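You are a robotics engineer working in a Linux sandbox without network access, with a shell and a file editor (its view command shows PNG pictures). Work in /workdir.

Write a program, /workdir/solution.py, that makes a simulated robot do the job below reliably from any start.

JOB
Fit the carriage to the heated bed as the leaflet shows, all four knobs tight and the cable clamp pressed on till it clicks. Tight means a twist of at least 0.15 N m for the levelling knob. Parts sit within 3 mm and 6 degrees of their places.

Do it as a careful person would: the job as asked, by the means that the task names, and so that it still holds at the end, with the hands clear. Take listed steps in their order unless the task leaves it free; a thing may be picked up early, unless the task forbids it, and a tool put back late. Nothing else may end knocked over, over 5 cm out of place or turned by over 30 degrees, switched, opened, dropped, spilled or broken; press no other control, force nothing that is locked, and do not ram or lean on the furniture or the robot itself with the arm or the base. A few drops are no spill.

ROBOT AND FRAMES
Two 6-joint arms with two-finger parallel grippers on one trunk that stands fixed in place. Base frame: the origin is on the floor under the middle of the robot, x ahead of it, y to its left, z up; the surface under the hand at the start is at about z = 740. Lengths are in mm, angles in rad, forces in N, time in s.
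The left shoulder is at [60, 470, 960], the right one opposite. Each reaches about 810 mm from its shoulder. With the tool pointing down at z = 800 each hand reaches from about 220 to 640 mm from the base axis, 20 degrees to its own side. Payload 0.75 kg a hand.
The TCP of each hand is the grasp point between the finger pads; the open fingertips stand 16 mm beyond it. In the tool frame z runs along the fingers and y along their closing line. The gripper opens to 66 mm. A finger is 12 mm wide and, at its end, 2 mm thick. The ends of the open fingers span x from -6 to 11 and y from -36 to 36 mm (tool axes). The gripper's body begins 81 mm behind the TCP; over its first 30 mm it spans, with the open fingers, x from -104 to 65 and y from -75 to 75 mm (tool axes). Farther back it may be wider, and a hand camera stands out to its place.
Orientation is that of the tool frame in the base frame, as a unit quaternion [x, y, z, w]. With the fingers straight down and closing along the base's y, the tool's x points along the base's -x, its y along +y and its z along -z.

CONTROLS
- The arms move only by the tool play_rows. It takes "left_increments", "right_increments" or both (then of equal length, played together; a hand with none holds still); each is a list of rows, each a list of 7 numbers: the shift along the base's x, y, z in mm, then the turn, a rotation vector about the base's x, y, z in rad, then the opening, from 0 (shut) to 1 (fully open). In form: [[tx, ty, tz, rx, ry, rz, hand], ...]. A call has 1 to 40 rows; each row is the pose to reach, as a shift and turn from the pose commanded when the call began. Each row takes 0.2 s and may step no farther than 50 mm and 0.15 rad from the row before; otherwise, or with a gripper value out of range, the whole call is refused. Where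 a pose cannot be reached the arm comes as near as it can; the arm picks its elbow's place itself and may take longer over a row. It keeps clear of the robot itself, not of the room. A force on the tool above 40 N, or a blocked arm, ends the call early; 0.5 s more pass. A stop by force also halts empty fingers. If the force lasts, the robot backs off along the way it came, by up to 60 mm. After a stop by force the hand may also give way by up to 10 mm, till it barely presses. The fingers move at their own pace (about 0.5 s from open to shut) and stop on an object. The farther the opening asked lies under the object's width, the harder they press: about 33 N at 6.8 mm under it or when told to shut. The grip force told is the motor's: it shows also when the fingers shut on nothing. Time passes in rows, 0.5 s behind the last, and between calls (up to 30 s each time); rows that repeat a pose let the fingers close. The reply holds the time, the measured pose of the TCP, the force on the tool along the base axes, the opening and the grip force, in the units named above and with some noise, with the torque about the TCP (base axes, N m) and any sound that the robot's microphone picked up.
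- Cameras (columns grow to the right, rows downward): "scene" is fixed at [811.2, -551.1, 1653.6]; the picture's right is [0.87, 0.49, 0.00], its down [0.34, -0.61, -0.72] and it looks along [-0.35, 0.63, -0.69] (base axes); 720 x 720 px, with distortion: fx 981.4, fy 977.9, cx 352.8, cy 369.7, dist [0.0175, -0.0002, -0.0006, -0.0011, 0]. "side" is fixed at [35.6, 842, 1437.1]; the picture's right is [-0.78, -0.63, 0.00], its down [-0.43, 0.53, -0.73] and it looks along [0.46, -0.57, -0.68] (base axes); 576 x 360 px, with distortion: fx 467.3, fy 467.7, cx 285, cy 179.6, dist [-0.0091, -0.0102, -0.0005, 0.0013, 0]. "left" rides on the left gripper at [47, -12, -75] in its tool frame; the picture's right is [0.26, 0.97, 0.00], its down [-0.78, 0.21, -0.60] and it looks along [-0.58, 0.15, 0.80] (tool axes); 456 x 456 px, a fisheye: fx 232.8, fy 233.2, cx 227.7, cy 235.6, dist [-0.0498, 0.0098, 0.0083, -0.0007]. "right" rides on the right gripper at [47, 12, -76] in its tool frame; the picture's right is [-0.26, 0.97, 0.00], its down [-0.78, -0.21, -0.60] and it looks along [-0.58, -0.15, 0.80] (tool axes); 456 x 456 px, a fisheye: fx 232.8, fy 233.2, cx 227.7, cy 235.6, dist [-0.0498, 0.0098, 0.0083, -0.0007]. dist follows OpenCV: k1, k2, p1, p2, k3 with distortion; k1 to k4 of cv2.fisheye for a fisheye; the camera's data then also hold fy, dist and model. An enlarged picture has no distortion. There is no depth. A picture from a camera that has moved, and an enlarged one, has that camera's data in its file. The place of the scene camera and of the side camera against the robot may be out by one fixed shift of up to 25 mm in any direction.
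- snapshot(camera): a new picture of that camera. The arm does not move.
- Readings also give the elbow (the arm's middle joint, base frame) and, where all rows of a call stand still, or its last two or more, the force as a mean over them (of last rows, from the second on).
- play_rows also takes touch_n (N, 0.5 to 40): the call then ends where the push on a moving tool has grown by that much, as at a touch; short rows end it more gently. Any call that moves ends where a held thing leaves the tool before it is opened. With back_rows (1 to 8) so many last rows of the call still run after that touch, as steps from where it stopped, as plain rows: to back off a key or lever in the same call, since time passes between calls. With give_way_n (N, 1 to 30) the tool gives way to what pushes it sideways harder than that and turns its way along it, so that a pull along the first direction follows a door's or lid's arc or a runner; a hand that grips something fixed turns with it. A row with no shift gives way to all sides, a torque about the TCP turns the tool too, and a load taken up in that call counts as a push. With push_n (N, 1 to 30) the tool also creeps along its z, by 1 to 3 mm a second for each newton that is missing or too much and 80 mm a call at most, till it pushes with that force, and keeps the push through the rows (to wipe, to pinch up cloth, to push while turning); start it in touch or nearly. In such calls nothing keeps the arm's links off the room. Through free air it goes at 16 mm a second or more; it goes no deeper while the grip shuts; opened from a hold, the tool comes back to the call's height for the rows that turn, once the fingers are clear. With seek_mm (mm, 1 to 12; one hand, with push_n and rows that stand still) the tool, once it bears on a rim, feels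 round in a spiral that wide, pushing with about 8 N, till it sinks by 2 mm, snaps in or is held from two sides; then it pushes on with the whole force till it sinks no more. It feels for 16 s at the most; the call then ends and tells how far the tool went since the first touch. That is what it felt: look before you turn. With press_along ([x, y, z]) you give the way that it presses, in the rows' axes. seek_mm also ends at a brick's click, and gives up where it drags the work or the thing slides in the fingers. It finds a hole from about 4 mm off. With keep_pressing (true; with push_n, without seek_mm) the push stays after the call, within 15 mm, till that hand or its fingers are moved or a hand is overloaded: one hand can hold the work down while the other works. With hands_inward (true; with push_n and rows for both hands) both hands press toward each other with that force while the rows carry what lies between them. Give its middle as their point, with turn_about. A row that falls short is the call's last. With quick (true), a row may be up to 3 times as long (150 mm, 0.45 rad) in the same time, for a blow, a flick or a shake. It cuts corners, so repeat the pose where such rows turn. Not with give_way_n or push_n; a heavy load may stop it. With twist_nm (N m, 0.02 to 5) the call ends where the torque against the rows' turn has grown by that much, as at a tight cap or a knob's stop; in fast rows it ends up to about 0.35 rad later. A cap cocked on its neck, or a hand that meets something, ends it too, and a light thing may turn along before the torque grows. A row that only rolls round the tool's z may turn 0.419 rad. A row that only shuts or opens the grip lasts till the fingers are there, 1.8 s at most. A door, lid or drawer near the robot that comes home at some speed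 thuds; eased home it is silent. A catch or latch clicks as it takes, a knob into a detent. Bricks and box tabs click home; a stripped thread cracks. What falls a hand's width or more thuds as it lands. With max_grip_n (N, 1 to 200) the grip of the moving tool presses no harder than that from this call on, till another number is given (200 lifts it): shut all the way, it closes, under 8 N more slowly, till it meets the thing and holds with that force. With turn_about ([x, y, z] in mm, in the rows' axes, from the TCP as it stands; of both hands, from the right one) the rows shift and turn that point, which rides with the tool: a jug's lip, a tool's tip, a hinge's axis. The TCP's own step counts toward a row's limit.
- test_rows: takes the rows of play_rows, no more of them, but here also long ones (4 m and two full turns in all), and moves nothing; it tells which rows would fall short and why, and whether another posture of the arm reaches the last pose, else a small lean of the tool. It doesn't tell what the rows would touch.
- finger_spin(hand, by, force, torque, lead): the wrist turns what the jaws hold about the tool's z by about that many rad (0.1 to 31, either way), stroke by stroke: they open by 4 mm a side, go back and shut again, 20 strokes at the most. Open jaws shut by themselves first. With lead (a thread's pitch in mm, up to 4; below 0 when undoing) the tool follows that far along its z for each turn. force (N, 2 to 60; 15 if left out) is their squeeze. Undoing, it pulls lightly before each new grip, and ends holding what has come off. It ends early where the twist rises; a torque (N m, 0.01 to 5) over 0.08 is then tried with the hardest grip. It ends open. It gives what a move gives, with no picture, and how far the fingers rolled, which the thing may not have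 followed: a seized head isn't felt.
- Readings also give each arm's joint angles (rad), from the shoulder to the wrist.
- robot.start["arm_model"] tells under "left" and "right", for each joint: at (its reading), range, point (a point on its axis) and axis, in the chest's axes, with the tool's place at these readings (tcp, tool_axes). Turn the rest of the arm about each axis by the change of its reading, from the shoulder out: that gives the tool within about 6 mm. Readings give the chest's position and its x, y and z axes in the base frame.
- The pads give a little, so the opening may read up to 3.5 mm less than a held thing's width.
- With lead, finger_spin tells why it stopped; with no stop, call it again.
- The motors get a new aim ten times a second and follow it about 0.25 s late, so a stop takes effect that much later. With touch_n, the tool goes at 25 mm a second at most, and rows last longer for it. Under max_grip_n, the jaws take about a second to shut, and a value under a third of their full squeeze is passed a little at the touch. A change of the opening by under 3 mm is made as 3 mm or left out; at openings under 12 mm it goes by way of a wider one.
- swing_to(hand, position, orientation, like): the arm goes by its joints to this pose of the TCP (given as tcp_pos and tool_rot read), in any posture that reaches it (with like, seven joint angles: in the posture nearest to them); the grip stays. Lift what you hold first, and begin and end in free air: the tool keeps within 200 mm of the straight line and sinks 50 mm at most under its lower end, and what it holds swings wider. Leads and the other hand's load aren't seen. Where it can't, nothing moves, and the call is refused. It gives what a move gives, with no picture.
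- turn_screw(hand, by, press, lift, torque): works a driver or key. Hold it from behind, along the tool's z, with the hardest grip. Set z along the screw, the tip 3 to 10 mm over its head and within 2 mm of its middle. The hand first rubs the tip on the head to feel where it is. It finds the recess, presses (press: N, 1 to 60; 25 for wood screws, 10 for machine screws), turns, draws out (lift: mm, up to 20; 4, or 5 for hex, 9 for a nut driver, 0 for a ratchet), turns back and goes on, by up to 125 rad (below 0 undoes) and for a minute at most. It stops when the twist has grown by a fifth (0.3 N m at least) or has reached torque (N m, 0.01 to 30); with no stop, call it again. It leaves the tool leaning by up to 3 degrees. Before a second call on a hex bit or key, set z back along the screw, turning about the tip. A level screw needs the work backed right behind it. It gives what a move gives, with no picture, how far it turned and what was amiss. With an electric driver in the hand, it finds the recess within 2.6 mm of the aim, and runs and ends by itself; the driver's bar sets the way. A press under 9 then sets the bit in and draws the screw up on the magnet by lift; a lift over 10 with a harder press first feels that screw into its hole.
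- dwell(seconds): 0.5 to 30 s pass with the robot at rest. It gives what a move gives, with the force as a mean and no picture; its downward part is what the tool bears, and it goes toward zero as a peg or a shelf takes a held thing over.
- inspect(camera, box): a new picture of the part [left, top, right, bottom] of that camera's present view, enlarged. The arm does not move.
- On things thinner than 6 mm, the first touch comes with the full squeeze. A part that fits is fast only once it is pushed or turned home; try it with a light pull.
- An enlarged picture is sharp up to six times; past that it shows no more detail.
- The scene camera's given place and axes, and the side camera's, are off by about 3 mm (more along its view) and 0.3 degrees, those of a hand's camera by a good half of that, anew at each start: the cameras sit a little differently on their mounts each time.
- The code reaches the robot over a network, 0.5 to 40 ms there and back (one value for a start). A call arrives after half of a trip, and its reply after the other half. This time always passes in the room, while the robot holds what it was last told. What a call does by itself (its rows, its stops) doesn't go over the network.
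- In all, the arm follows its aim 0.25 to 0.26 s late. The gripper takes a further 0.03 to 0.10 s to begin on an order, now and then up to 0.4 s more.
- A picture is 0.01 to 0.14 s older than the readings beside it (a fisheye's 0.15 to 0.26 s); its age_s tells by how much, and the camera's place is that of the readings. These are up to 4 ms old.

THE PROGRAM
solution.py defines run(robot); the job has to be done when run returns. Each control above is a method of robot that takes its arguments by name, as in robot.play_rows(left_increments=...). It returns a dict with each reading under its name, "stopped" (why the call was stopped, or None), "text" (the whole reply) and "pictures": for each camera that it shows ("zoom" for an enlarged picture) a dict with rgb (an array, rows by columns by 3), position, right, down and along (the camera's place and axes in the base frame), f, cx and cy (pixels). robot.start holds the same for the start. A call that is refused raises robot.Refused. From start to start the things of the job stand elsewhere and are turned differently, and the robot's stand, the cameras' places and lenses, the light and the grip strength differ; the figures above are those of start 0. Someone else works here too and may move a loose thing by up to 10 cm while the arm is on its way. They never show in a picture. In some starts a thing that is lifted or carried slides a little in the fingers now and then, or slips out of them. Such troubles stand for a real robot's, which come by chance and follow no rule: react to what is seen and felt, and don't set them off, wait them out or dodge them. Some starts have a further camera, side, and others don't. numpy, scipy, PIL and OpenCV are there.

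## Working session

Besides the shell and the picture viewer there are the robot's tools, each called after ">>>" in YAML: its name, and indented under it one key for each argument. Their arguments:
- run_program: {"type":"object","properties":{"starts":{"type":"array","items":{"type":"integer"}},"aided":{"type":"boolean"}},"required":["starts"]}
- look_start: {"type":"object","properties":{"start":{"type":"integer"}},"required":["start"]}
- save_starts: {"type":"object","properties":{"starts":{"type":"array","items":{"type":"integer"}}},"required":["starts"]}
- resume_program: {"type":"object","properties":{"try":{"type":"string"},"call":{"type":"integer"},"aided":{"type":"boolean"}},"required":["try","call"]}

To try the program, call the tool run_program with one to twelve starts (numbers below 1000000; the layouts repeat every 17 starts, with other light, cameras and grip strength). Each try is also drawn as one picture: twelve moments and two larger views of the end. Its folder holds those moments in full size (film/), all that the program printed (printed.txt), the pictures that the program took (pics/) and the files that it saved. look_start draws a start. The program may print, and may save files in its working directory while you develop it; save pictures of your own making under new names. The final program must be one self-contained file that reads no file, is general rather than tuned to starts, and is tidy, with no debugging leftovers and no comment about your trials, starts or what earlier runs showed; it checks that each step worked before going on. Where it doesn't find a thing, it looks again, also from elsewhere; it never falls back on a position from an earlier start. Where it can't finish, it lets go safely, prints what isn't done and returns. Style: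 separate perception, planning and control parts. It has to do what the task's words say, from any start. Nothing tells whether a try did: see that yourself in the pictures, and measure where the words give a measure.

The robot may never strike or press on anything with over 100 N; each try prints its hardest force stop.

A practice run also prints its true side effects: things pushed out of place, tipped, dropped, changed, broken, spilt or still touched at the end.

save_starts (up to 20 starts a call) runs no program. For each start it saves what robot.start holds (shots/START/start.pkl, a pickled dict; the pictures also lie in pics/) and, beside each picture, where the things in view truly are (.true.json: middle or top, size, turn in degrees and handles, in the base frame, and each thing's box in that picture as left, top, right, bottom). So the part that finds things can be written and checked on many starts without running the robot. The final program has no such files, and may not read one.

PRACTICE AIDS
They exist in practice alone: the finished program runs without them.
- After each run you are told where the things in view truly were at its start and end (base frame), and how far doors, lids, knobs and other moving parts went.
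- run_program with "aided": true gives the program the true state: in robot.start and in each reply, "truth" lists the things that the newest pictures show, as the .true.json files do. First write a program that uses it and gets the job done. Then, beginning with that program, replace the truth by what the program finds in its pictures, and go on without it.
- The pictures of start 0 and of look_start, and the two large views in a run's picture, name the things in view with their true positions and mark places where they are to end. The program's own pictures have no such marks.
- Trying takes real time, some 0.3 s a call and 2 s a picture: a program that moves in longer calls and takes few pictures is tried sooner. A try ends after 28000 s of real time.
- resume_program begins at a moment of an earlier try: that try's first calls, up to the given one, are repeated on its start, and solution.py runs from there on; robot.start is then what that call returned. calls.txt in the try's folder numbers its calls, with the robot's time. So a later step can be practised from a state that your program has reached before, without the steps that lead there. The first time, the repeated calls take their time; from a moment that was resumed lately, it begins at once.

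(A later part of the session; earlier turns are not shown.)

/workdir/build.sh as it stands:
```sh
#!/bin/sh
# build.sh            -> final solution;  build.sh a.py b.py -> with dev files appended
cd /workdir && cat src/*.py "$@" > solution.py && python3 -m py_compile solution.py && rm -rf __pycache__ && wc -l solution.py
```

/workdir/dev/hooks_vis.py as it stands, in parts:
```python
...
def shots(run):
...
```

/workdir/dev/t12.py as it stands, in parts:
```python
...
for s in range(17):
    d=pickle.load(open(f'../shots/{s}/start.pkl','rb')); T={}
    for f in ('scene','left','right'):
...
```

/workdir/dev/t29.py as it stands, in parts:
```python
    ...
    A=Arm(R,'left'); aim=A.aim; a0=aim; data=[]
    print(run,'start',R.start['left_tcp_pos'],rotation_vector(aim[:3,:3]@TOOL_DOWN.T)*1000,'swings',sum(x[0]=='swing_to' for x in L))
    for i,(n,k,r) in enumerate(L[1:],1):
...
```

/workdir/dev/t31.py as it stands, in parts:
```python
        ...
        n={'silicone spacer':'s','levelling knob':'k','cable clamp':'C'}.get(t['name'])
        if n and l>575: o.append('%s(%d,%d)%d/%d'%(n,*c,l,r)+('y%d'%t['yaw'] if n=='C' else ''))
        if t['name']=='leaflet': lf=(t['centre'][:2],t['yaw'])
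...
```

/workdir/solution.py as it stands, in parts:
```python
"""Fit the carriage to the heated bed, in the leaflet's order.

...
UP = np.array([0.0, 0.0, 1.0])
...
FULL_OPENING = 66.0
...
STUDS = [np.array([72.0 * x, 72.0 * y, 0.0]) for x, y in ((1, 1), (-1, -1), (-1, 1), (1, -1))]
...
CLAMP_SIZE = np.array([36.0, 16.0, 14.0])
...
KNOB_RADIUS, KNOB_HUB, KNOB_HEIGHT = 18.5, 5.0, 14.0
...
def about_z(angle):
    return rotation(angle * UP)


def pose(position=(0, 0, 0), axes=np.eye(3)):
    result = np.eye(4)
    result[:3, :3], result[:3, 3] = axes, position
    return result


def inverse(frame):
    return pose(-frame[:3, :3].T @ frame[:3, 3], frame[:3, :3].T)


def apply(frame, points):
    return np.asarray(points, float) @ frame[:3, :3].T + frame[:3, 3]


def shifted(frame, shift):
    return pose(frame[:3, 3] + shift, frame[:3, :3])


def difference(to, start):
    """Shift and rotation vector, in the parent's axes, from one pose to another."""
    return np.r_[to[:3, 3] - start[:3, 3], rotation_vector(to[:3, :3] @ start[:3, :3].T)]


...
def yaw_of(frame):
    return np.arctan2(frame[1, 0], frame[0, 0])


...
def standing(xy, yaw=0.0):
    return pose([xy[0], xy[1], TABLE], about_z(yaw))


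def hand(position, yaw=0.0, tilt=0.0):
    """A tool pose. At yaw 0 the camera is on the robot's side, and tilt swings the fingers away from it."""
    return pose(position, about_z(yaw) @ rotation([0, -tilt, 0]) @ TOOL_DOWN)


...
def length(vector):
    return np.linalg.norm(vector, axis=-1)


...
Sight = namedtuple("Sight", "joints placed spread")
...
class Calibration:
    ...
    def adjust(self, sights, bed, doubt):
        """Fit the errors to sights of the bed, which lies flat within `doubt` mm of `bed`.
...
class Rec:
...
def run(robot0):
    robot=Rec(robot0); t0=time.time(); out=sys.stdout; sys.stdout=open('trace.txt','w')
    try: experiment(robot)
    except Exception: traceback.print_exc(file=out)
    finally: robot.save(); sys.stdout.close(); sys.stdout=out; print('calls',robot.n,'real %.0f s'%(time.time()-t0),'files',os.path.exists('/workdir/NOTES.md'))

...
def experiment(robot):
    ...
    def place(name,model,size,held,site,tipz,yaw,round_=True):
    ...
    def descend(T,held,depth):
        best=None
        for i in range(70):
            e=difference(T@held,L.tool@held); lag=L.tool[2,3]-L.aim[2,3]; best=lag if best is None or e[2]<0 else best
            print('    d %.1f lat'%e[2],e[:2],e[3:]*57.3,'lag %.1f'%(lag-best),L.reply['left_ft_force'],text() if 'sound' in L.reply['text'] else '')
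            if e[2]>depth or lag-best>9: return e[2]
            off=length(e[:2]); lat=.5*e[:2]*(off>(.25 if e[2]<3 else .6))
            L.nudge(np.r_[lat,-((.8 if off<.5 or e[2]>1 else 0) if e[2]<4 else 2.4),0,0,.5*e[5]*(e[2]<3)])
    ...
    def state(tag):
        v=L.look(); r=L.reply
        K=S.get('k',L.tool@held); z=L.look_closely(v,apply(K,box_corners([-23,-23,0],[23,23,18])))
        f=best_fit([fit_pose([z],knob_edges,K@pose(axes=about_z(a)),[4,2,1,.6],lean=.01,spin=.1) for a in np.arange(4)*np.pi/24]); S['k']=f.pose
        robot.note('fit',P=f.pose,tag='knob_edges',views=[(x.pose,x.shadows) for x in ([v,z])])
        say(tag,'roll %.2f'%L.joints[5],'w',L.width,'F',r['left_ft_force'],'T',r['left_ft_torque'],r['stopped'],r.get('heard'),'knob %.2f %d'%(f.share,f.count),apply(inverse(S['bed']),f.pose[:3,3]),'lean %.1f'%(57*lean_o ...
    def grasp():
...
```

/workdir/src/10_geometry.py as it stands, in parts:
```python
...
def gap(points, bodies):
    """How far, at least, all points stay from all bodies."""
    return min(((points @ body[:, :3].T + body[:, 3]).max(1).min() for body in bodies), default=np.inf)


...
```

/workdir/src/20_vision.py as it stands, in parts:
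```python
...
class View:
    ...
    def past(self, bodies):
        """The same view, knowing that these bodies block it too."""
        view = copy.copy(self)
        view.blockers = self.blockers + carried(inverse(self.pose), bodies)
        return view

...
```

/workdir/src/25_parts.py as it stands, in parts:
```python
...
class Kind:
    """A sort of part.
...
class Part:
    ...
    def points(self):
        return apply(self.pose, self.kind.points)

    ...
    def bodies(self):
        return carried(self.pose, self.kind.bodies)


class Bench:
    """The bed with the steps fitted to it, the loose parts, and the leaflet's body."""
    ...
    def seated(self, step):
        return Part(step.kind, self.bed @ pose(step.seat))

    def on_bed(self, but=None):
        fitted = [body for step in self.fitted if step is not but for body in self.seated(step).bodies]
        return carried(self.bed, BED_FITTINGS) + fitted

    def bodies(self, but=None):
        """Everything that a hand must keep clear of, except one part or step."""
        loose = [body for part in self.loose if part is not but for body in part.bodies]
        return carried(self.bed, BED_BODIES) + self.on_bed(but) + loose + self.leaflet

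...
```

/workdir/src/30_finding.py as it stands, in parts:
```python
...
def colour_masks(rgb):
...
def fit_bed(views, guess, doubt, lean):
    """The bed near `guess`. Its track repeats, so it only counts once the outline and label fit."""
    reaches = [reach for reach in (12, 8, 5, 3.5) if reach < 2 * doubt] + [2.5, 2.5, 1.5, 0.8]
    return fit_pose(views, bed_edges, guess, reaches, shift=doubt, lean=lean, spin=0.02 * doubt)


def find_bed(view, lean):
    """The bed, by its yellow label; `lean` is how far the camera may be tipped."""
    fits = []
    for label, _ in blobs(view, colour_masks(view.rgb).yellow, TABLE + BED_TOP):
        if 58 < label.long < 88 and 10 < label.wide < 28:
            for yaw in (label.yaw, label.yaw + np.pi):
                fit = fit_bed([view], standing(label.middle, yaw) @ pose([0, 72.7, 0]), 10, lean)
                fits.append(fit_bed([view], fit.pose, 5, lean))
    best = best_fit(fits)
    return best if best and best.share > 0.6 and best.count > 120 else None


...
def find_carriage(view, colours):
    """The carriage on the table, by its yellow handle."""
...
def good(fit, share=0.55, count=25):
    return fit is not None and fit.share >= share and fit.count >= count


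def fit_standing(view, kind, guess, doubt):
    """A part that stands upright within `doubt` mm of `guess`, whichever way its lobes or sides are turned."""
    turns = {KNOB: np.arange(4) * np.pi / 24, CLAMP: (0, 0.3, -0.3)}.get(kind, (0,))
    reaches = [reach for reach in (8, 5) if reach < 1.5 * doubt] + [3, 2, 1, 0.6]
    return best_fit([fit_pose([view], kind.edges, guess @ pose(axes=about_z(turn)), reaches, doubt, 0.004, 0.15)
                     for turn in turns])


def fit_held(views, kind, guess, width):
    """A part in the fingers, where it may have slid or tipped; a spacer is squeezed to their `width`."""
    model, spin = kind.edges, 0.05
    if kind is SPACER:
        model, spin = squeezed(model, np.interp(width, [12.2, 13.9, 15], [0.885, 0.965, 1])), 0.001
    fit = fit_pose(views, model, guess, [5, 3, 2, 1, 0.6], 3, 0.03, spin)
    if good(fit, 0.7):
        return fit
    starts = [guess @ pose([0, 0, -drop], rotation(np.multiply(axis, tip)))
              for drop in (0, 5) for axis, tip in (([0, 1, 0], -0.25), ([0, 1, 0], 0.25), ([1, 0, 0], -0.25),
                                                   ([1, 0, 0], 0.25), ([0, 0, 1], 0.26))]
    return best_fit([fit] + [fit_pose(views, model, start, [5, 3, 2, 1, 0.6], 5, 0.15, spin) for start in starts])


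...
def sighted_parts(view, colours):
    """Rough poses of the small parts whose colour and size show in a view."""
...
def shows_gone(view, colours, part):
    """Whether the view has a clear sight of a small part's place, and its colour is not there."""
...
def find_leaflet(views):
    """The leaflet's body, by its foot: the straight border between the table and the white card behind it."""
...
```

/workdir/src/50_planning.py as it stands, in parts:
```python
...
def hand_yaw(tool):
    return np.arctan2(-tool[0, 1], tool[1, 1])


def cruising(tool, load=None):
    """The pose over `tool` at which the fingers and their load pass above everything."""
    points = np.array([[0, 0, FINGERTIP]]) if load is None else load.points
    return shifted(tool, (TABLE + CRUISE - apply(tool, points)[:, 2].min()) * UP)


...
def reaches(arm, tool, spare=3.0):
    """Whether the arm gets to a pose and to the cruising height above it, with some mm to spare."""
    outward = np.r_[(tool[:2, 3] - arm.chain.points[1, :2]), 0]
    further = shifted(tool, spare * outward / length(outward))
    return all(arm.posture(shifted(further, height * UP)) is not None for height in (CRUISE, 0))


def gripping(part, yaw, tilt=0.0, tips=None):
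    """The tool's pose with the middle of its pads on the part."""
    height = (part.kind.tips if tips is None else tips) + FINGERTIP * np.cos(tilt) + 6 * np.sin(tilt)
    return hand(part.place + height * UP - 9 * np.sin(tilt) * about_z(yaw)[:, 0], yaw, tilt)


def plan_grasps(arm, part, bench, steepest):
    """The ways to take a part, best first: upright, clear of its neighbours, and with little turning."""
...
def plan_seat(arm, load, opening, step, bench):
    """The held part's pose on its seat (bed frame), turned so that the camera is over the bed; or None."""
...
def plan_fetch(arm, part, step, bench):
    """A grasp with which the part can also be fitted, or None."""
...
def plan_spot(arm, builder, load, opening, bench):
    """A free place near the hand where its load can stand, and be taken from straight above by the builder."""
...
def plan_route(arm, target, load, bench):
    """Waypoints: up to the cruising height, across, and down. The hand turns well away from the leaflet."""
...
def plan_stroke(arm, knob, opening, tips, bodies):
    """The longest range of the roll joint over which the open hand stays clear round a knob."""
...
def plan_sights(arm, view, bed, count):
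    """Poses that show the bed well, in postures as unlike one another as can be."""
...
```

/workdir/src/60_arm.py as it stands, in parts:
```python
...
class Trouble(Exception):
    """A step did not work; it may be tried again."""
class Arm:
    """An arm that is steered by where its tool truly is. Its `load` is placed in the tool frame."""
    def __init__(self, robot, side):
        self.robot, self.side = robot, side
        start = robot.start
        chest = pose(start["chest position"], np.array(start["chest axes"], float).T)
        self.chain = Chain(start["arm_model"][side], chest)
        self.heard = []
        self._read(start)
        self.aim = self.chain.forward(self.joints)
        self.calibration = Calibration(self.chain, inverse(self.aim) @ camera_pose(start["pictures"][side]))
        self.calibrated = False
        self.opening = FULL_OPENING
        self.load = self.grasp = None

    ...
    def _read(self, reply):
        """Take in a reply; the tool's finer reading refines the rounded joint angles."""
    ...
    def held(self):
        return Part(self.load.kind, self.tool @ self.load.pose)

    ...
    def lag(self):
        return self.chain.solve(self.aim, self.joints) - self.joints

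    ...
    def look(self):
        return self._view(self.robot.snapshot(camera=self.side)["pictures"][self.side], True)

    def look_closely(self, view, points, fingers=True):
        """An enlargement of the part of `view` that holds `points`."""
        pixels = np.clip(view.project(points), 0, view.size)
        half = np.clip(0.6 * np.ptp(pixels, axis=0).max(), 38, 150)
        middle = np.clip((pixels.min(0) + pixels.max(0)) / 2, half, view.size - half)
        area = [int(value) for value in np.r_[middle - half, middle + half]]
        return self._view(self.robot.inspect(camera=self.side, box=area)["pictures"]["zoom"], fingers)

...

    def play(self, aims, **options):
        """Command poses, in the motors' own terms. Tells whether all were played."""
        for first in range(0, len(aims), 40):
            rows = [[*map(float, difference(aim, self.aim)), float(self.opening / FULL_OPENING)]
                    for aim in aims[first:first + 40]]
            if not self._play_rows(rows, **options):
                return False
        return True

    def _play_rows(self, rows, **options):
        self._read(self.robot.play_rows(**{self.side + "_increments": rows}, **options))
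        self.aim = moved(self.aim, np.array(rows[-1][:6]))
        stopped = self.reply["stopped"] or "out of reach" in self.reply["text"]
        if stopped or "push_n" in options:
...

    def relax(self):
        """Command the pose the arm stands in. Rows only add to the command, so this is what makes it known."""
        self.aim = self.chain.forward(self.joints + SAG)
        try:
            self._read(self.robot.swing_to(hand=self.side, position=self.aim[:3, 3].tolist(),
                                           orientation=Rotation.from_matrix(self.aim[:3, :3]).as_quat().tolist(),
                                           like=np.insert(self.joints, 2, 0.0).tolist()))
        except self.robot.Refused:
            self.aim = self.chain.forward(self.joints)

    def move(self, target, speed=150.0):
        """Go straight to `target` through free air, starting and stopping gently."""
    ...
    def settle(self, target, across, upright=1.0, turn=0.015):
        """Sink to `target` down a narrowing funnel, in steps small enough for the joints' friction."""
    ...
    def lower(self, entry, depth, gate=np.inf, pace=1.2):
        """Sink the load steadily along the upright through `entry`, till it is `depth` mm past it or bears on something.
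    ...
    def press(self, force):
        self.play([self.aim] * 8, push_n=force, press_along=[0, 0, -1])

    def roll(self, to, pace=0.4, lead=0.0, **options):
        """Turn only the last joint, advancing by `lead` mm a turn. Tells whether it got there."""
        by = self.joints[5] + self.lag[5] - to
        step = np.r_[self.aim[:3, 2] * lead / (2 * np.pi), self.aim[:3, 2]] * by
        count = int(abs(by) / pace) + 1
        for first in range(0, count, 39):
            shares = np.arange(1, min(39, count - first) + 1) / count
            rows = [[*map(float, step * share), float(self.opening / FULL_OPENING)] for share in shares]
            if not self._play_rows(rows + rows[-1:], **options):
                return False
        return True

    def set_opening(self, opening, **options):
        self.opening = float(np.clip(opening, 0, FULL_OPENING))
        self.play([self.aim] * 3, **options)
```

```bash
cd /workdir && python3 - <<'E'
s=open('src/60_arm.py').read()
a=s.index("    def roll("); b=s.index("    def set_opening")
s=s[:a]+'''    def roll(self, to, pace=0.4, **options):
        """Turn only the last joint. Tells whether it got there."""
        by = self.joints[5] + self.lag[5] - to
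        count = int(abs(by) / pace) + 1
        aims = [self.aim @ pose(axes=about_z(by * (row + 1) / count)) for row in range(count)]
        return self.play(aims + aims[-1:], **options)

'''+s[b:]
a=s.index("    def play("); b=s.index("    def relax")
s=s[:a]+'''    def play(self, aims, **options):
        """Command poses, in the motors' own terms. Tells whether all were played."""
        for first in range(0, len(aims), 40):
            rows = [[*map(float, difference(aim, self.aim)), float(self.opening / FULL_OPENING)]
                    for aim in aims[first:first + 40]]
            self._read(self.robot.play_rows(**{self.side + "_increments": rows}, **options))
            self.aim = aims[first:first + 40][-1]
            if self.reply["stopped"] or "out of reach" in self.reply["text"]:
                self.relax()
                return False
        return True

'''+s[b:]
s=s.replace('''        self.play([self.aim] * 8, push_n=force, press_along=[0, 0, -1])
''','''        if self.play([self.aim] * 8, push_n=force, press_along=[0, 0, -1]):
            self.relax()
''')
open('src/60_arm.py','w').write(s)
s=open('src/30_finding.py').read()
s=s.replace("model, spin = kind.edges, 0.05","model, spin = kind.edges, 0.1")
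open('src/30_finding.py','w').write(s)
E
cat > src/70_job.py <<'E'
# =============================================================================
# Control: the job
# =============================================================================

PARKS = {"left": hand([330, 540, 1000]), "right": hand([260, -400, 1020])}
BED_LOOKOUTS = [hand([430, 290, 970]), hand([340, 190, 970]), hand([400, 400, 970], 0.5), hand([330, 300, 990], -0.8)]
# The first three cover the table; the others show what the fingers or another part hid.
LOOKOUTS = [hand([370, 490, 950]), hand([440, 150, 930], -0.4, 0.3), hand([330, 60, 950], -0.2),
            hand([340, 20, 920], -1.2, 0.3), hand([450, 120, 900], 0.9), hand([480, 300, 930], -1.4, 0.2),
            hand([330, 280, 950], 0.2), hand([480, 500, 930], 0.9, 0.2)]
TRIES = 6
HOVER = 14.0
TURNING_OPENING, TURNING_TIPS = 50.0, 6.5
TIGHT = 0.2


class Job:
    def __init__(self, robot):
        self.left, self.right = Arm(robot, "left"), Arm(robot, "right")
        self.bench = Bench()
        self.fastened = []

    def run(self):
        self.prepare()
        for step in STEPS:
            if step not in self.bench.fitted:
                self.insist(self.fit, step)
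            if step.kind in (CLAMP, KNOB) and step not in self.fastened:
                self.insist(self.click if step.kind is CLAMP else self.tighten, step)
                self.fastened.append(step)

    def prepare(self):
        for arm in (self.right, self.left):
            arm.relax()
        self.right.move(PARKS["right"])
        self.find_bed()
        self.calibrate(self.left)
        self.survey()

    def insist(self, action, step):
        """Do a step; after a mishap, empty the hands, look the table over and try again."""
        for attempt in range(TRIES):
            try:
                if attempt:
                    self.withdraw()
                    self.find_bed()
                    self.survey()
                return action(step, attempt > 0)
            except Trouble as trouble:
                print(f"{step.kind.name}: {trouble}")
        raise Trouble(f"the {step.kind.name} could not be fitted")

    def withdraw(self):
        for arm in (self.right, self.left):
            if arm.load is not None and self.holds(arm):
                self.put_down(arm)
            elif arm.opening == 0:
                self.release(arm)
        self.travel(self.right, PARKS["right"])

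    def undone(self):
        return ([f"{step.kind.name} not fitted" for step in STEPS if step not in self.bench.fitted]
                + [f"{step.kind.name} not fastened" for step in self.bench.fitted
                   if step.kind in (CLAMP, KNOB) and step not in self.fastened])

    # Looking

    def find_bed(self):
        arm = self.left
        for lookout in BED_LOOKOUTS:
            self.travel(arm, lookout)
            view = arm.look()
            if arm.calibrated and self.refit_bed(view):
                return
            fit = find_bed(view, 0.01 if arm.calibrated else 0.08)
            if fit:
                self.bench.bed = fit.pose
                return
        raise Trouble("the bed is not to be seen")

    def refit_bed(self, view, held=()):
        """Follow the bed, which slides easily. Tells whether it was seen."""
        bench = self.bench
        view = view.past(bench.on_bed() + list(held))
        for doubt in (3, 10):
            fit = fit_bed([view], standing(bench.bed[:2, 3], yaw_of(bench.bed)), doubt, 0.01)
            fit = fit_bed([view], fit.pose, 1.5, 0.01)
            if good(fit, 0.6, 100):
                bench.bed = fit.pose
                return True
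        return False

    def calibrate(self, arm):
        """Learn the arm's errors from sights of the bed. The left arm's frame is the one that counts."""
        bed, doubt, sights = self.bench.bed, 30 if arm is self.left else 6, []
        for target in plan_sights(arm, arm.look(), bed, 10):
            self.travel(arm, target)
            view = arm.look()
            fit = fit_bed([view], fit_bed([view], bed, 10, 0.05).pose, 3, 0.05)
            if not good(fit, 0.75, 150):
                fit = find_bed(view, 0.08)
            if good(fit, 0.6, 120) and length(fit.pose[:3, 3] - view.pose[:3, 3]) > 260:
                fit = fit_bed([arm.look_closely(view, apply(fit.pose, STUDS))], fit.pose, 2, 0.05)
            if good(fit, 0.6, 120):
                sights.append(Sight(arm.joints, inverse(view.pose) @ fit.pose, fit.spread))
                bed, misfits = arm.calibration.adjust(sights, bed if arm is self.left else self.bench.bed, doubt)
        sights = [sight for sight, misfit in zip(sights, misfits) if misfit < 7] if sights else []
        if len(sights) < 5:
            raise Trouble(f"the {arm.side} arm sees too little of the bed")
        bed, _ = arm.calibration.adjust(sights, bed, doubt)
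        arm.calibrated = True
        if arm is self.left:
            self.bench.bed = bed

    def survey(self):
        """Look the table over till the leaflet and all the parts still needed are known."""
        arm, bench, views = self.left, self.bench, []
        needed = [step.kind for step in STEPS if step not in bench.fitted]
        for lookout in LOOKOUTS:
            self.travel(arm, lookout)
            views.append(arm.look())
            bench.leaflet = find_leaflet(views) or bench.leaflet
            self.notice(arm, views[-1])
            if len(views) >= 3 and bench.leaflet and all(len(bench.spares(k)) >= needed.count(k) for k in needed):
                return

    def notice(self, arm, view):
        """Bring the loose parts up to date with a view."""
        bench, colours = self.bench, colour_masks(view.rgb)
        view = view.past(bench.on_bed() + bench.leaflet)
        bench.loose = [part for part in bench.loose if part.kind is CARRIAGE or not shows_gone(view, colours, part)]
        for rough in sighted_parts(view, colours):
            known = min(bench.spares(rough.kind), key=lambda part: length(part.place - rough.place), default=None)
            if known is None or length(known.place - rough.place) > 5 + length(rough.place - view.pose[:3, 3]) / 40:
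                fit = fit_standing(arm.look_closely(view, rough.points), rough.kind, rough.pose, 8)
                if good(fit):
                    self.record(Part(rough.kind, fit.pose))
        if not bench.spares(CARRIAGE) and all(step.kind is not CARRIAGE for step in bench.fitted):
            fit = find_carriage(view, colours)
            if fit:
                self.record(Part(CARRIAGE, fit.pose))

    def record(self, seen):
        for part in self.bench.spares(seen.kind):
            if length(part.place - seen.place) < seen.kind.radius + 7:
                part.pose = seen.pose
                return
        self.bench.loose.append(seen)

    def measure(self, arm, view, part, doubt):
        """Fit a standing part in an enlargement. Tells whether it is there."""
        fit = fit_standing(arm.look_closely(view, part.points), part.kind, part.pose, doubt)
        if good(fit):
            part.pose = fit.pose
        return good(fit)

    def measure_load(self, arm, view):
        """See how the load lies in the fingers now."""
        kind = arm.load.kind
        if not self.holds(arm):
            raise Trouble("it is no longer in the fingers")
        views = [arm.look_closely(view, arm.held.points, fingers=kind is CARRIAGE)]
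        fit = fit_held(views, kind, arm.held.pose, arm.width)
        if not good(fit, 0.5):
            raise Trouble("it lies askew in the fingers")
        arm.load.pose = inverse(arm.tool) @ fit.pose

    def see_seated(self, step):
        """The part of a step, if it shows on its pins or studs from above or from two more sides."""
        arm, bench = self.left, self.bench
        for turn in (None, 0.0, 1.2, -1.2):
            if turn is not None:
                tool = gripping(bench.seated(step), turn)
                if not reaches(arm, tool, spare=0):
                    continue
                arm.opening = FULL_OPENING
                self.travel(arm, shifted(cruising(tool), 10 * UP))
            view = arm.look()
            part = bench.seated(step)
            self.refit_bed(view, part.bodies)
            part = bench.seated(step)
            part.pose = shifted(part.pose, 3 * UP * (step.kind is KNOB))
            if self.measure(arm, view, part, 5):
                off = apply(inverse(bench.bed), part.place) - step.seat
                if length(off[:2]) < 2.5 and -4 < off[2] < (9 if step.kind is KNOB else 3.5):
                    return part
        return None

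    # Handling

    def travel(self, arm, target):
        for waypoint in plan_route(arm, target, arm.load, self.bench):
            arm.move(waypoint)

    @staticmethod
    def holds(arm):
        return arm.grasp.width - 6 < arm.width < arm.grasp.width + 4

    @staticmethod
    def close_on(arm, grasp, squeeze=200):
        """Come down round a thing from above and grip it."""
        over = shifted(grasp.tool, 22 * UP)
        if arm.tool[2, 3] > over[2, 3]:
            arm.move(over, 70)
        arm.settle(grasp.tool, across=0.9)
        arm.grasp = grasp
        arm.set_opening(0, max_grip_n=squeeze)
        if not Job.holds(arm):
            raise Trouble("the fingers did not take it")

    def release(self, arm):
        arm.relax()
        arm.set_opening(arm.grasp.opening)
        arm.load = None
        self.travel(arm, cruising(arm.tool))

    def pick(self, arm, part, plan):
        """Take a part, measured afresh from above it; `plan` gives the grasp for where it lies."""
        grasp = plan()
        for _ in range(4):
            arm.opening = grasp.opening
            self.travel(arm, cruising(grasp.tool))
            view = arm.look()
            self.notice(arm, view)
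            if part not in self.bench.loose or not self.measure(arm, view, part, 8):
                self.bench.loose = [other for other in self.bench.loose if other is not part]
                raise Trouble("it is not where it was seen")
            looked_from, grasp = grasp.tool, plan()
            if grasp is None:
                raise Trouble("there is no way to grip it")
            change = difference(grasp.tool, looked_from)
            if length(change[:3]) < 12 and length(change[3:]) < 0.3:
                break
        arm.opening = grasp.opening
        self.travel(arm, cruising(grasp.tool))
        self.close_on(arm, grasp, part.kind.squeeze)
        if part.kind is SPACER:
            part.pose = pose(part.place, about_z(hand_yaw(arm.tool)))
        self.bench.loose.remove(part)
        arm.load = Part(part.kind, inverse(arm.tool) @ part.pose)
        arm.load.pose[1, 3] = 0
        self.travel(arm, cruising(arm.tool, arm.load))
        self.measure_load(arm, arm.look())

    def put_down(self, arm):
        spot = plan_spot(arm, self.left, arm.load, arm.grasp.opening, self.bench)
        if spot is None:
            raise Trouble("there is no room to put it down")
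        self.travel(arm, shifted(spot @ inverse(arm.load.pose), HOVER * UP))
        arm.lower(spot, 0.5)
        self.bench.loose.append(Part(arm.load.kind, standing(arm.held.place, yaw_of(arm.held.pose))))
        self.release(arm)

    def bring_near(self, part):
        """Move a part to where the left hand takes it from straight above, with the arm that reaches it better."""
        def best_grasp(arm):
            return next(iter(plan_grasps(arm, part, self.bench, 0.7)), None)

        grasps = {arm: best_grasp(arm) for arm in (self.left, self.right)}
        tilts = {arm: grasp.tilt + 0.15 * (arm is self.right) for arm, grasp in grasps.items() if grasp}
        if not tilts:
            raise Trouble("neither hand gets at it")
        arm = min(tilts, key=tilts.get)
        if arm is self.right:
            self.travel(self.left, PARKS["left"])
            if not arm.calibrated:
                self.calibrate(arm)
            if best_grasp(arm) is None:
                raise Trouble("the right hand does not get at it")
        self.pick(arm, part, lambda: best_grasp(arm))
        self.put_down(arm)
        self.travel(self.right, PARKS["right"])

    def fetch(self, step):
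        """Take the nearest suitable part in the left hand."""
        arm, bench = self.left, self.bench
        for _ in range(3):
            spares = sorted(bench.spares(step.kind), key=lambda part: length(part.place - arm.chain.points[1]))
            if not spares:
                raise Trouble("none is to be seen")
            for part in spares:
                if plan_fetch(arm, part, step, bench):
                    return self.pick(arm, part, lambda: plan_fetch(arm, part, step, bench))
            self.bring_near(spares[0])
        raise Trouble("there is no way to grip it")

    # The steps

    def fit(self, step, again):
        if not (again and self.see_seated(step)):
            self.fetch(step)
            self.land(step)
            self.release(self.left)
            if not self.see_seated(step):
                raise Trouble("it did not stay on")
        self.bench.fitted.append(step)

    def land(self, step):
        """Lower the load over its pins or studs; go up and aim again if it does not enter."""
        arm, bench, rise = self.left, self.bench, step.tip - step.seat[2]

        def entry(height=0.0):
            return bench.bed @ shifted(seat, (rise + height) * UP)

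        def measured_error():
            view = arm.look()
            self.measure_load(arm, view)
            if not self.refit_bed(view, arm.held.bodies):
                raise Trouble("the bed is not where it was seen")
            return difference(entry(), arm.held.pose)

        for _ in range(8):
            seat = plan_seat(arm, arm.load, arm.grasp.opening, step, bench)
            if seat is None:
                raise Trouble("it cannot be fitted as it is held")
            self.travel(arm, entry(HOVER + 12) @ inverse(arm.load.pose))
            arm.settle(entry(HOVER) @ inverse(arm.load.pose), across=1.5, upright=2.0, turn=0.02)
            error = measured_error()
            if length(error[:2]) > 4 or length(error[3:]) > 0.05 or error[2] > -8:
                continue
            if arm.lower(entry(), 4.5, gate=1.1):
                error = measured_error()
                if error[2] > 2.5 and length(error[:2]) < 1.6:
                    if step.kind is not KNOB:
                        arm.lower(entry(), rise - 1.5, pace=2.4 if rise > 10 else 1.2)
                    return
        raise Trouble("it does not go on")

    def reach_seated(self, step, opening, tips, again):
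        """Hover upright over a part that is on the bed. Returns the part."""
        arm = self.left
        if again:
            self.travel(arm, cruising(gripping(self.bench.seated(step), 0.0)))
        part = self.see_seated(step)
        if part is None:
            self.bench.fitted.remove(step)
            raise Trouble("it is no longer on")
        arm.opening = opening
        return part

    def click(self, step, again):
        """Press the clamp home, harder each time, till it is heard to snap in."""
        arm = self.left
        if any("snap" in sound for sound in arm.heard):
            return
        clamp = self.reach_seated(step, CLAMP_SIZE[0] + 15, 6, again)
        grasp = Grasp(gripping(clamp, yaw_of(self.bench.bed) + np.pi / 2, tips=6), arm.opening, CLAMP_SIZE[0], 0.0)
        self.travel(arm, cruising(grasp.tool))
        self.close_on(arm, grasp)
        for force in (16, 23, 30):
            arm.press(force)
            if any("snap" in sound for sound in arm.heard):
                return self.release(arm)
        raise Trouble("it did not click")

    def tighten(self, step, again):
        """Turn a knob down stroke by stroke, centring on it afresh each time, till it resists."""
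        arm, bench = self.left, self.bench
        knob = self.reach_seated(step, TURNING_OPENING, TURNING_TIPS, again)
        stroke = plan_stroke(arm, knob, arm.opening, TURNING_TIPS, bench.bodies(but=step))
        if stroke is None:
            raise Trouble("there is no room to turn it")
        self.travel(arm, cruising(gripping(knob, hand_yaw(arm.tool))))
        for _ in range(int(75 / (stroke[1] - stroke[0]))):
            arm.roll(stroke[1])
            tool = gripping(knob, hand_yaw(arm.tool), tips=TURNING_TIPS)
            self.close_on(arm, Grasp(tool, TURNING_OPENING, 2 * KNOB_RADIUS, 0.0))
            left = knob.place[2] - bench.seated(step).place[2]
            resisted = not arm.roll(stroke[0], 0.4 if left > 2.2 else 0.1, twist_nm=TIGHT)
            arm.set_opening(TURNING_OPENING)
            if not self.measure(arm, arm.look(), knob, 4):
                raise Trouble("it is not where it was turned")
            if resisted and knob.place[2] - bench.seated(step).place[2] < 2:
                return self.travel(arm, cruising(arm.tool))
        raise Trouble("it does not get tight")


def run(robot):
    job = Job(robot)
    for action in (job.run, job.withdraw, lambda: job.travel(job.left, PARKS["left"])):
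        try:
            action()
        except (Trouble, robot.Refused) as trouble:
            print(f"Stopped: {trouble}")
    print("Not done: " + ", ".join(job.undone()) if job.undone() else "The carriage is fitted.")
E
cat > dev/hooks.py <<'E'


# ---------------- development hooks ----------------
import pickle, time, traceback, sys, os, functools
np.set_printoptions(precision=2,suppress=True,linewidth=220)
RESUME=None; STOP_AFTER=None; D6=np.array([1,1,1,57.3,57.3,57.3])
KINDS={k.name:k for k in (CLAMP,SPACER,KNOB,CARRIAGE)}
Kind.__reduce__=lambda s:(_kind,(s.name,))
def _kind(n): return KINDS[n]
class Rec:
    def __init__(s,robot):
        s.robot=robot; s.Refused=robot.Refused; s.log=[]; s.n=-1; s.start=robot.start; s.truth=None; s.clock=0; s.shots=[]
        if RESUME: s.n=RESUME[1]-1; s.start=_unpack(pickle.load(open('/workdir/runs/%s/start.pkl'%RESUME[0],'rb')))
        pickle.dump(_pack(s.start),open('start.pkl','wb')); s.keep('start',{},robot.start)
    def keep(s,n,k,r):
        s.n+=1; s.log.append((s.n,n,k,_pack(r))); s.clock=r.get('clock',s.clock)
        if r.get('truth'): s.truth=r['truth']
        if r.get('stopped') or r.get('heard'): say('  !',n,{a:b for a,b in k.items() if 'incr' not in a},r.get('stopped'),r.get('heard'))
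    def __getattr__(s,n):
        def f(**k):
            try: r=getattr(s.robot,n)(**k)
            except s.Refused as e: say('  REFUSED',n,e); raise
            s.keep(n,k,r); return r
        return f
def _pack(r): r=dict(r); r['pictures']={c:dict(p,rgb=cv2.imencode('.png',p['rgb'])[1].tobytes()) for c,p in r.get('pictures',{}).items()}; return r
def _unpack(r): r=dict(r); r['pictures']={c:dict(p,rgb=cv2.imdecode(np.frombuffer(p['rgb'],np.uint8),1)) for c,p in r.get('pictures',{}).items()}; return r
REC=None; TRACE_=[]; DEPTH=[0]
def say(*a):
    line=' '.join(str(x) for x in a); TRACE_.append('[%d %.0f]%s%s'%(REC.n if REC else 0,REC.clock if REC else 0,' '*DEPTH[0],' '.join(line.split())))
def wrap(owner,name,before=None,after=None):
    old=getattr(owner,name) if isinstance(owner,type) else owner[name]
    static=isinstance(owner,type) and isinstance(owner.__dict__[name],staticmethod)
    def new(*a,**k):
        if before: before(*a,**k)
        n=REC.n; DEPTH[0]+=1
        try: r=old(*a,**k)
        except Trouble as t:
            if not hasattr(t,'told'): t.told=1; say('TROUBLE in',name,t)
            raise
        finally: DEPTH[0]-=1
        if after: after(r,REC.n-n,*a,**k)
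        return r
    if isinstance(owner,type): setattr(owner,name,staticmethod(new) if static else new)
    else: owner[name]=new
_view0=Arm._view
def _view(s,p,f):
    v=_view0(s,p,f); v.call=REC.n; return v
Arm._view=_view
def shot(tag,views,fit,**k): REC.shots.append(dict(k,tag=tag,views=[(v.call,v.pose,v.blockers) for v in views],fit=tuple(fit) if fit else None,n=REC.n))
def fs(f): return '%.2f/%d'%(f.share,f.count)
def truth(name,near):
    c=[t for t in REC.truth or [] if name in t['name']]
    t=min(c,key=lambda t:length(np.array(t['centre'])-near),default=None)
    return t and 'T(%d,%d,%d y%d t%d)'%(*t['centre'],t['yaw'],t['tilt']) or ''
G=globals()
def _standing(r,n,view,kind,guess,doubt): shot('standing',[view],r,kind=kind.name,guess=guess); say('standing',kind.name,fs(r),r.pose[:3,3],difference(r.pose,guess)[:3],truth(kind.name,r.pose[:3,3]))
def _held(r,n,views,kind,guess,width): shot('held',views,r,kind=kind.name,guess=guess,width=width); say('held',fs(r),'w',width,difference(r.pose,guess)*D6)
wrap(G,'fit_standing',after=_standing); wrap(G,'fit_held',after=_held)
LAST={}
wrap(G,'fit_bed',after=lambda r,n,views,*a:LAST.update(bed=(views,r)))
def _bed(r,n,job,view,held=()): shot('bed',*LAST['bed']); say('bed',r,fs(LAST['bed'][1]),difference(LAST['bed'][1].pose,LAST['was'])*D6)
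wrap(Job,'refit_bed',lambda job,*a:LAST.update(was=job.bench.bed),_bed)
wrap(Calibration,'adjust',after=lambda r,n,c,s,*a:say('sight',fs(LAST['bed'][1]),'dist %d'%length(s[-1].placed[:3,3]),*(['misfit',r[1],'err',c.errors*([1e3]*6+[1]*3+[1e3]*3)] if len(s)>7 else [])))
wrap(Job,'notice',after=lambda r,n,job,arm,view:shot('notice',[view],None,bed=job.bench.bed,leaflet=job.bench.leaflet))
wrap(Job,'survey',lambda j:say('survey'),lambda r,n,j:say('known',' '.join('%s(%d,%d)'%(p.kind.name[-5:],*p.place[:2]) for p in j.bench.loose),'leaflet',bool(j.bench.leaflet) and min(np.arange(500,900),key=lambda x:abs(gap(np.array([[x,200,741.]]),j.bench.leaflet)+.1-.5))))
wrap(Arm,'settle',after=lambda r,n,a,t,*b,**k:say('settle',n,difference(a.tool,t)[:3]))
_nudge=Arm.nudge
def nudge(s,step):
    _nudge(s,step)
    if 'entry' in LAST: LAST['way'].append(np.r_[difference(LAST['entry'],s.held.pose)*D6,s.bearing_down])
Arm.nudge=nudge
def _lower(r,n,a,entry,*b,**k):
    W=np.array(LAST['way']).reshape(-1,7); del LAST['entry']; REC.shots.append(dict(tag='way',way=W,n=REC.n,ok=r))
    say('lower',r,n,'end',W[-1] if len(W) else '','at entry',W[np.abs(W[:,2]).argmin()][[0,1,5,6]] if len(W) else '')
wrap(Arm,'lower',lambda a,e,*b,**k:LAST.update(entry=e,way=[]),_lower)
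wrap(Arm,'roll',after=lambda r,n,a,to,*b,**k:k and say('roll',r,b,'%.2f'%a.joints[5],'w',a.width,'T',a.reply[a.side+'_ft_torque'][2],'lag %.1f'%(a.lag[5]*1e3)))
wrap(Arm,'press',after=lambda r,n,a,f:say('press',f,difference(a.tool,a.grasp.tool)*D6))
wrap(Job,'close_on',after=lambda r,n,a,g,*b:say('gripped',a.side,a.width,'tilt %.2f open %d yaw %.2f'%(g.tilt,g.opening,hand_yaw(g.tool))))
for _n in ('pick','put_down','bring_near','land','calibrate','withdraw','release','see_seated'):
    wrap(Job,_n,functools.partial(lambda n,j,*a:say(n,*[x.side if isinstance(x,Arm) else x.place if isinstance(x,Part) else '' for x in a]),_n))
STATES={}
class Enough(Exception): pass
def _insist(job,action,step):
    STATES[REC.n]=pickle.dumps(dict(bench=dict(job.bench.__dict__,fitted=[STEPS.index(s) for s in job.bench.fitted],loose=[(p.kind.name,p.pose) for p in job.bench.loose]),fastened=[STEPS.index(s) for s in job.fastened],
        arms=[dict(errors=a.calibration.errors,aim=a.aim,opening=a.opening,calibrated=a.calibrated,heard=a.heard) for a in (job.left,job.right)]))
    say('=====',action.__name__,STEPS.index(step),step.kind.name,truth('heated bed',0))
    if STOP_AFTER is not None and STEPS.index(step)>STOP_AFTER: raise Enough
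wrap(Job,'insist',_insist)
def restore(job):
    S=pickle.loads(pickle.load(open('/workdir/runs/%s/states.pkl'%RESUME[0],'rb'))[RESUME[1]]); b=job.bench; b.__dict__.update(S['bench'])
    b.fitted=[STEPS[i] for i in b.fitted]; b.loose=[Part(KINDS[k],P) for k,P in b.loose]; job.fastened=[STEPS[i] for i in S['fastened']]
    r=REC.robot.start if 'left_tcp_pos' in REC.robot.start else REC.dwell(seconds=.5)
    for a,s in zip((job.left,job.right),S['arms']): a.calibration.errors=s.pop('errors'); a._read(r); a.__dict__.update(s)
_run=run
def run(robot):
    global REC
    t0=time.time(); REC=Rec(robot)
    if RESUME: Job.prepare=restore
    try: _run(REC)
    except Enough: pass
    except Exception: traceback.print_exc(file=sys.stdout); say(traceback.format_exc())
    finally:
        pickle.dump((REC.log,REC.shots),open('log.pkl','wb')); pickle.dump(STATES,open('states.pkl','wb')); open('trace.txt','w').write('\n'.join(TRACE_)+'\n')
        print('calls',REC.n,'real %.0f s'%(time.time()-t0))
E
echo "STOP_AFTER=0" > dev/opt.py; ./build.sh dev/hooks.py dev/opt.py && python3 -c "
import solution" ; python3 -m pyflakes solution.py 2>/dev/null | head
```

```text
1700 solution.py
```

>>> run_program:
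  starts: [18,29]
  aided: true

```text
start 18: the program ran to its end; ended at 343 s after 258 calls; force stops 0; side effects: none; picture: runs/022_start18/film.png
truly, at the start (base frame, mm): heated bed middle [516.0, 291.0, 758.0], turned -94.0 degrees; bed carriage middle [383.0, 510.0, 752.0], turned -76.0 degrees; silicone spacer middle [317.0, 120.0, 749.0], turned -86.0 degrees; silicone spacer middle [304.0, 82.0, 749.0], turned -76.0 degrees; silicone spacer middle [427.0, -25.0, 749.0], turned -109.0 degrees; silicone spacer middle [351.0, -54.0, 749.0], turned -126.0 degrees; cable clamp middle [546.0, -42.0, 747.0], turned -104.0 degrees; levelling knob middle [409.0, 117.0, 747.0], turned -73.0 degrees; levelling knob middle [347.0, 168.0, 747.0], turned -75.0 degrees; levelling knob middle [489.0, 123.0, 747.0], turned -99.0 degrees; levelling knob middle [589.0, 141.0, 747.0], turned -68.0 degrees; terminal block middle [370.0, -280.0, 750.0], turned -90.0 degrees; leaflet middle [803.0, 314.0, 873.0], turned -77.0 degrees; plug-in relay middle [370.0, -335.0, 751.0], turned -90.0 degrees
truly, at the end (base frame, mm): heated bed middle [520.0, 290.0, 758.0], turned -94.0 degrees; bed carriage middle [383.0, 510.0, 752.0], turned -76.0 degrees; silicone spacer middle [317.0, 120.0, 749.0], turned -86.0 degrees; silicone spacer middle [304.0, 82.0, 749.0], turned -76.0 degrees; silicone spacer middle [427.0, -25.0, 749.0], turned -109.0 degrees; silicone spacer middle [351.0, -54.0, 749.0], turned -126.0 degrees; cable clamp middle [585.0, 286.0, 750.0], turned -94.0 degrees; levelling knob middle [409.0, 117.0, 747.0], turned -73.0 degrees; levelling knob middle [347.0, 168.0, 747.0], turned -75.0 degrees; levelling knob middle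 [489.0, 123.0, 747.0], turned -99.0 degrees; levelling knob middle [589.0, 141.0, 747.0], turned -68.0 degrees; leaflet middle [803.0, 314.0, 873.0], turned -77.0 degrees; plug-in relay middle [370.0, -390.0, 751.0], turned -90.0 degrees; plug-in relay middle [370.0, -335.0, 751.0], turned -90.0 degrees; terminal block middle [370.0, -280.0, 750.0], turned -90.0 degrees; main board middle [490.0, -370.0, 752.0], turned -90.0 degrees
calls 258 real 292 s

start 29: the program ran to its end; ended at 221 s after 165 calls; force stops 0; side effects: none; picture: runs/022_start29/film.png
truly, at the start (base frame, mm): heated bed middle [426.0, 304.0, 758.0], turned -87.0 degrees; bed carriage middle [436.0, 539.0, 752.0], turned -99.0 degrees; silicone spacer middle [369.0, 101.0, 749.0], turned -67.0 degrees; silicone spacer middle [364.0, 40.0, 749.0], turned -88.0 degrees; silicone spacer middle [301.0, -17.0, 749.0], turned -66.0 degrees; silicone spacer middle [374.0, -74.0, 749.0], turned -73.0 degrees; cable clamp middle [409.0, -21.0, 747.0], turned -83.0 degrees; levelling knob middle [415.0, 105.0, 747.0], turned -91.0 degrees; levelling knob middle [314.0, 156.0, 747.0], turned -103.0 degrees; levelling knob middle [525.0, 139.0, 747.0], turned -60.0 degrees; levelling knob middle [477.0, 67.0, 747.0], turned -84.0 degrees; terminal block middle [370.0, -280.0, 750.0], turned -90.0 degrees; plug-in relay middle [370.0, -335.0, 751.0], turned -90.0 degrees; leaflet middle [714.0, 203.0, 873.0], turned -81.0 degrees; plug-in relay middle [370.0, -390.0, 751.0], turned -90.0 degrees
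truly, at the end (base frame, mm): heated bed middle [427.0, 304.0, 758.0], turned -88.0 degrees; bed carriage middle [436.0, 539.0, 752.0], turned -99.0 degrees; silicone spacer middle [369.0, 101.0, 749.0], turned -67.0 degrees; silicone spacer middle [364.0, 40.0, 749.0], turned -88.0 degrees; silicone spacer middle [301.0, -17.0, 749.0], turned -66.0 degrees; silicone spacer middle [374.0, -74.0, 749.0], turned -73.0 degrees; cable clamp middle [492.0, 306.0, 750.0], turned -88.0 degrees; levelling knob middle [415.0, 105.0, 747.0], turned -91.0 degrees; levelling knob middle [314.0, 156.0, 747.0], turned -103.0 degrees; levelling knob middle [525.0, 139.0, 747.0], turned -60.0 degrees; levelling knob middle [477.0, 67.0, 747.0], turned -84.0 degrees; leaflet middle [714.0, 203.0, 873.0], turned -81.0 degrees; plug-in relay middle [370.0, -390.0, 751.0], turned -90.0 degrees; plug-in relay middle [370.0, -335.0, 751.0], turned -90.0 degrees; terminal block middle [370.0, -280.0, 750.0], turned -90.0 degrees; main board middle [490.0, -370.0, 752.0], turned -90.0 degrees
calls 165 real 186 s
```

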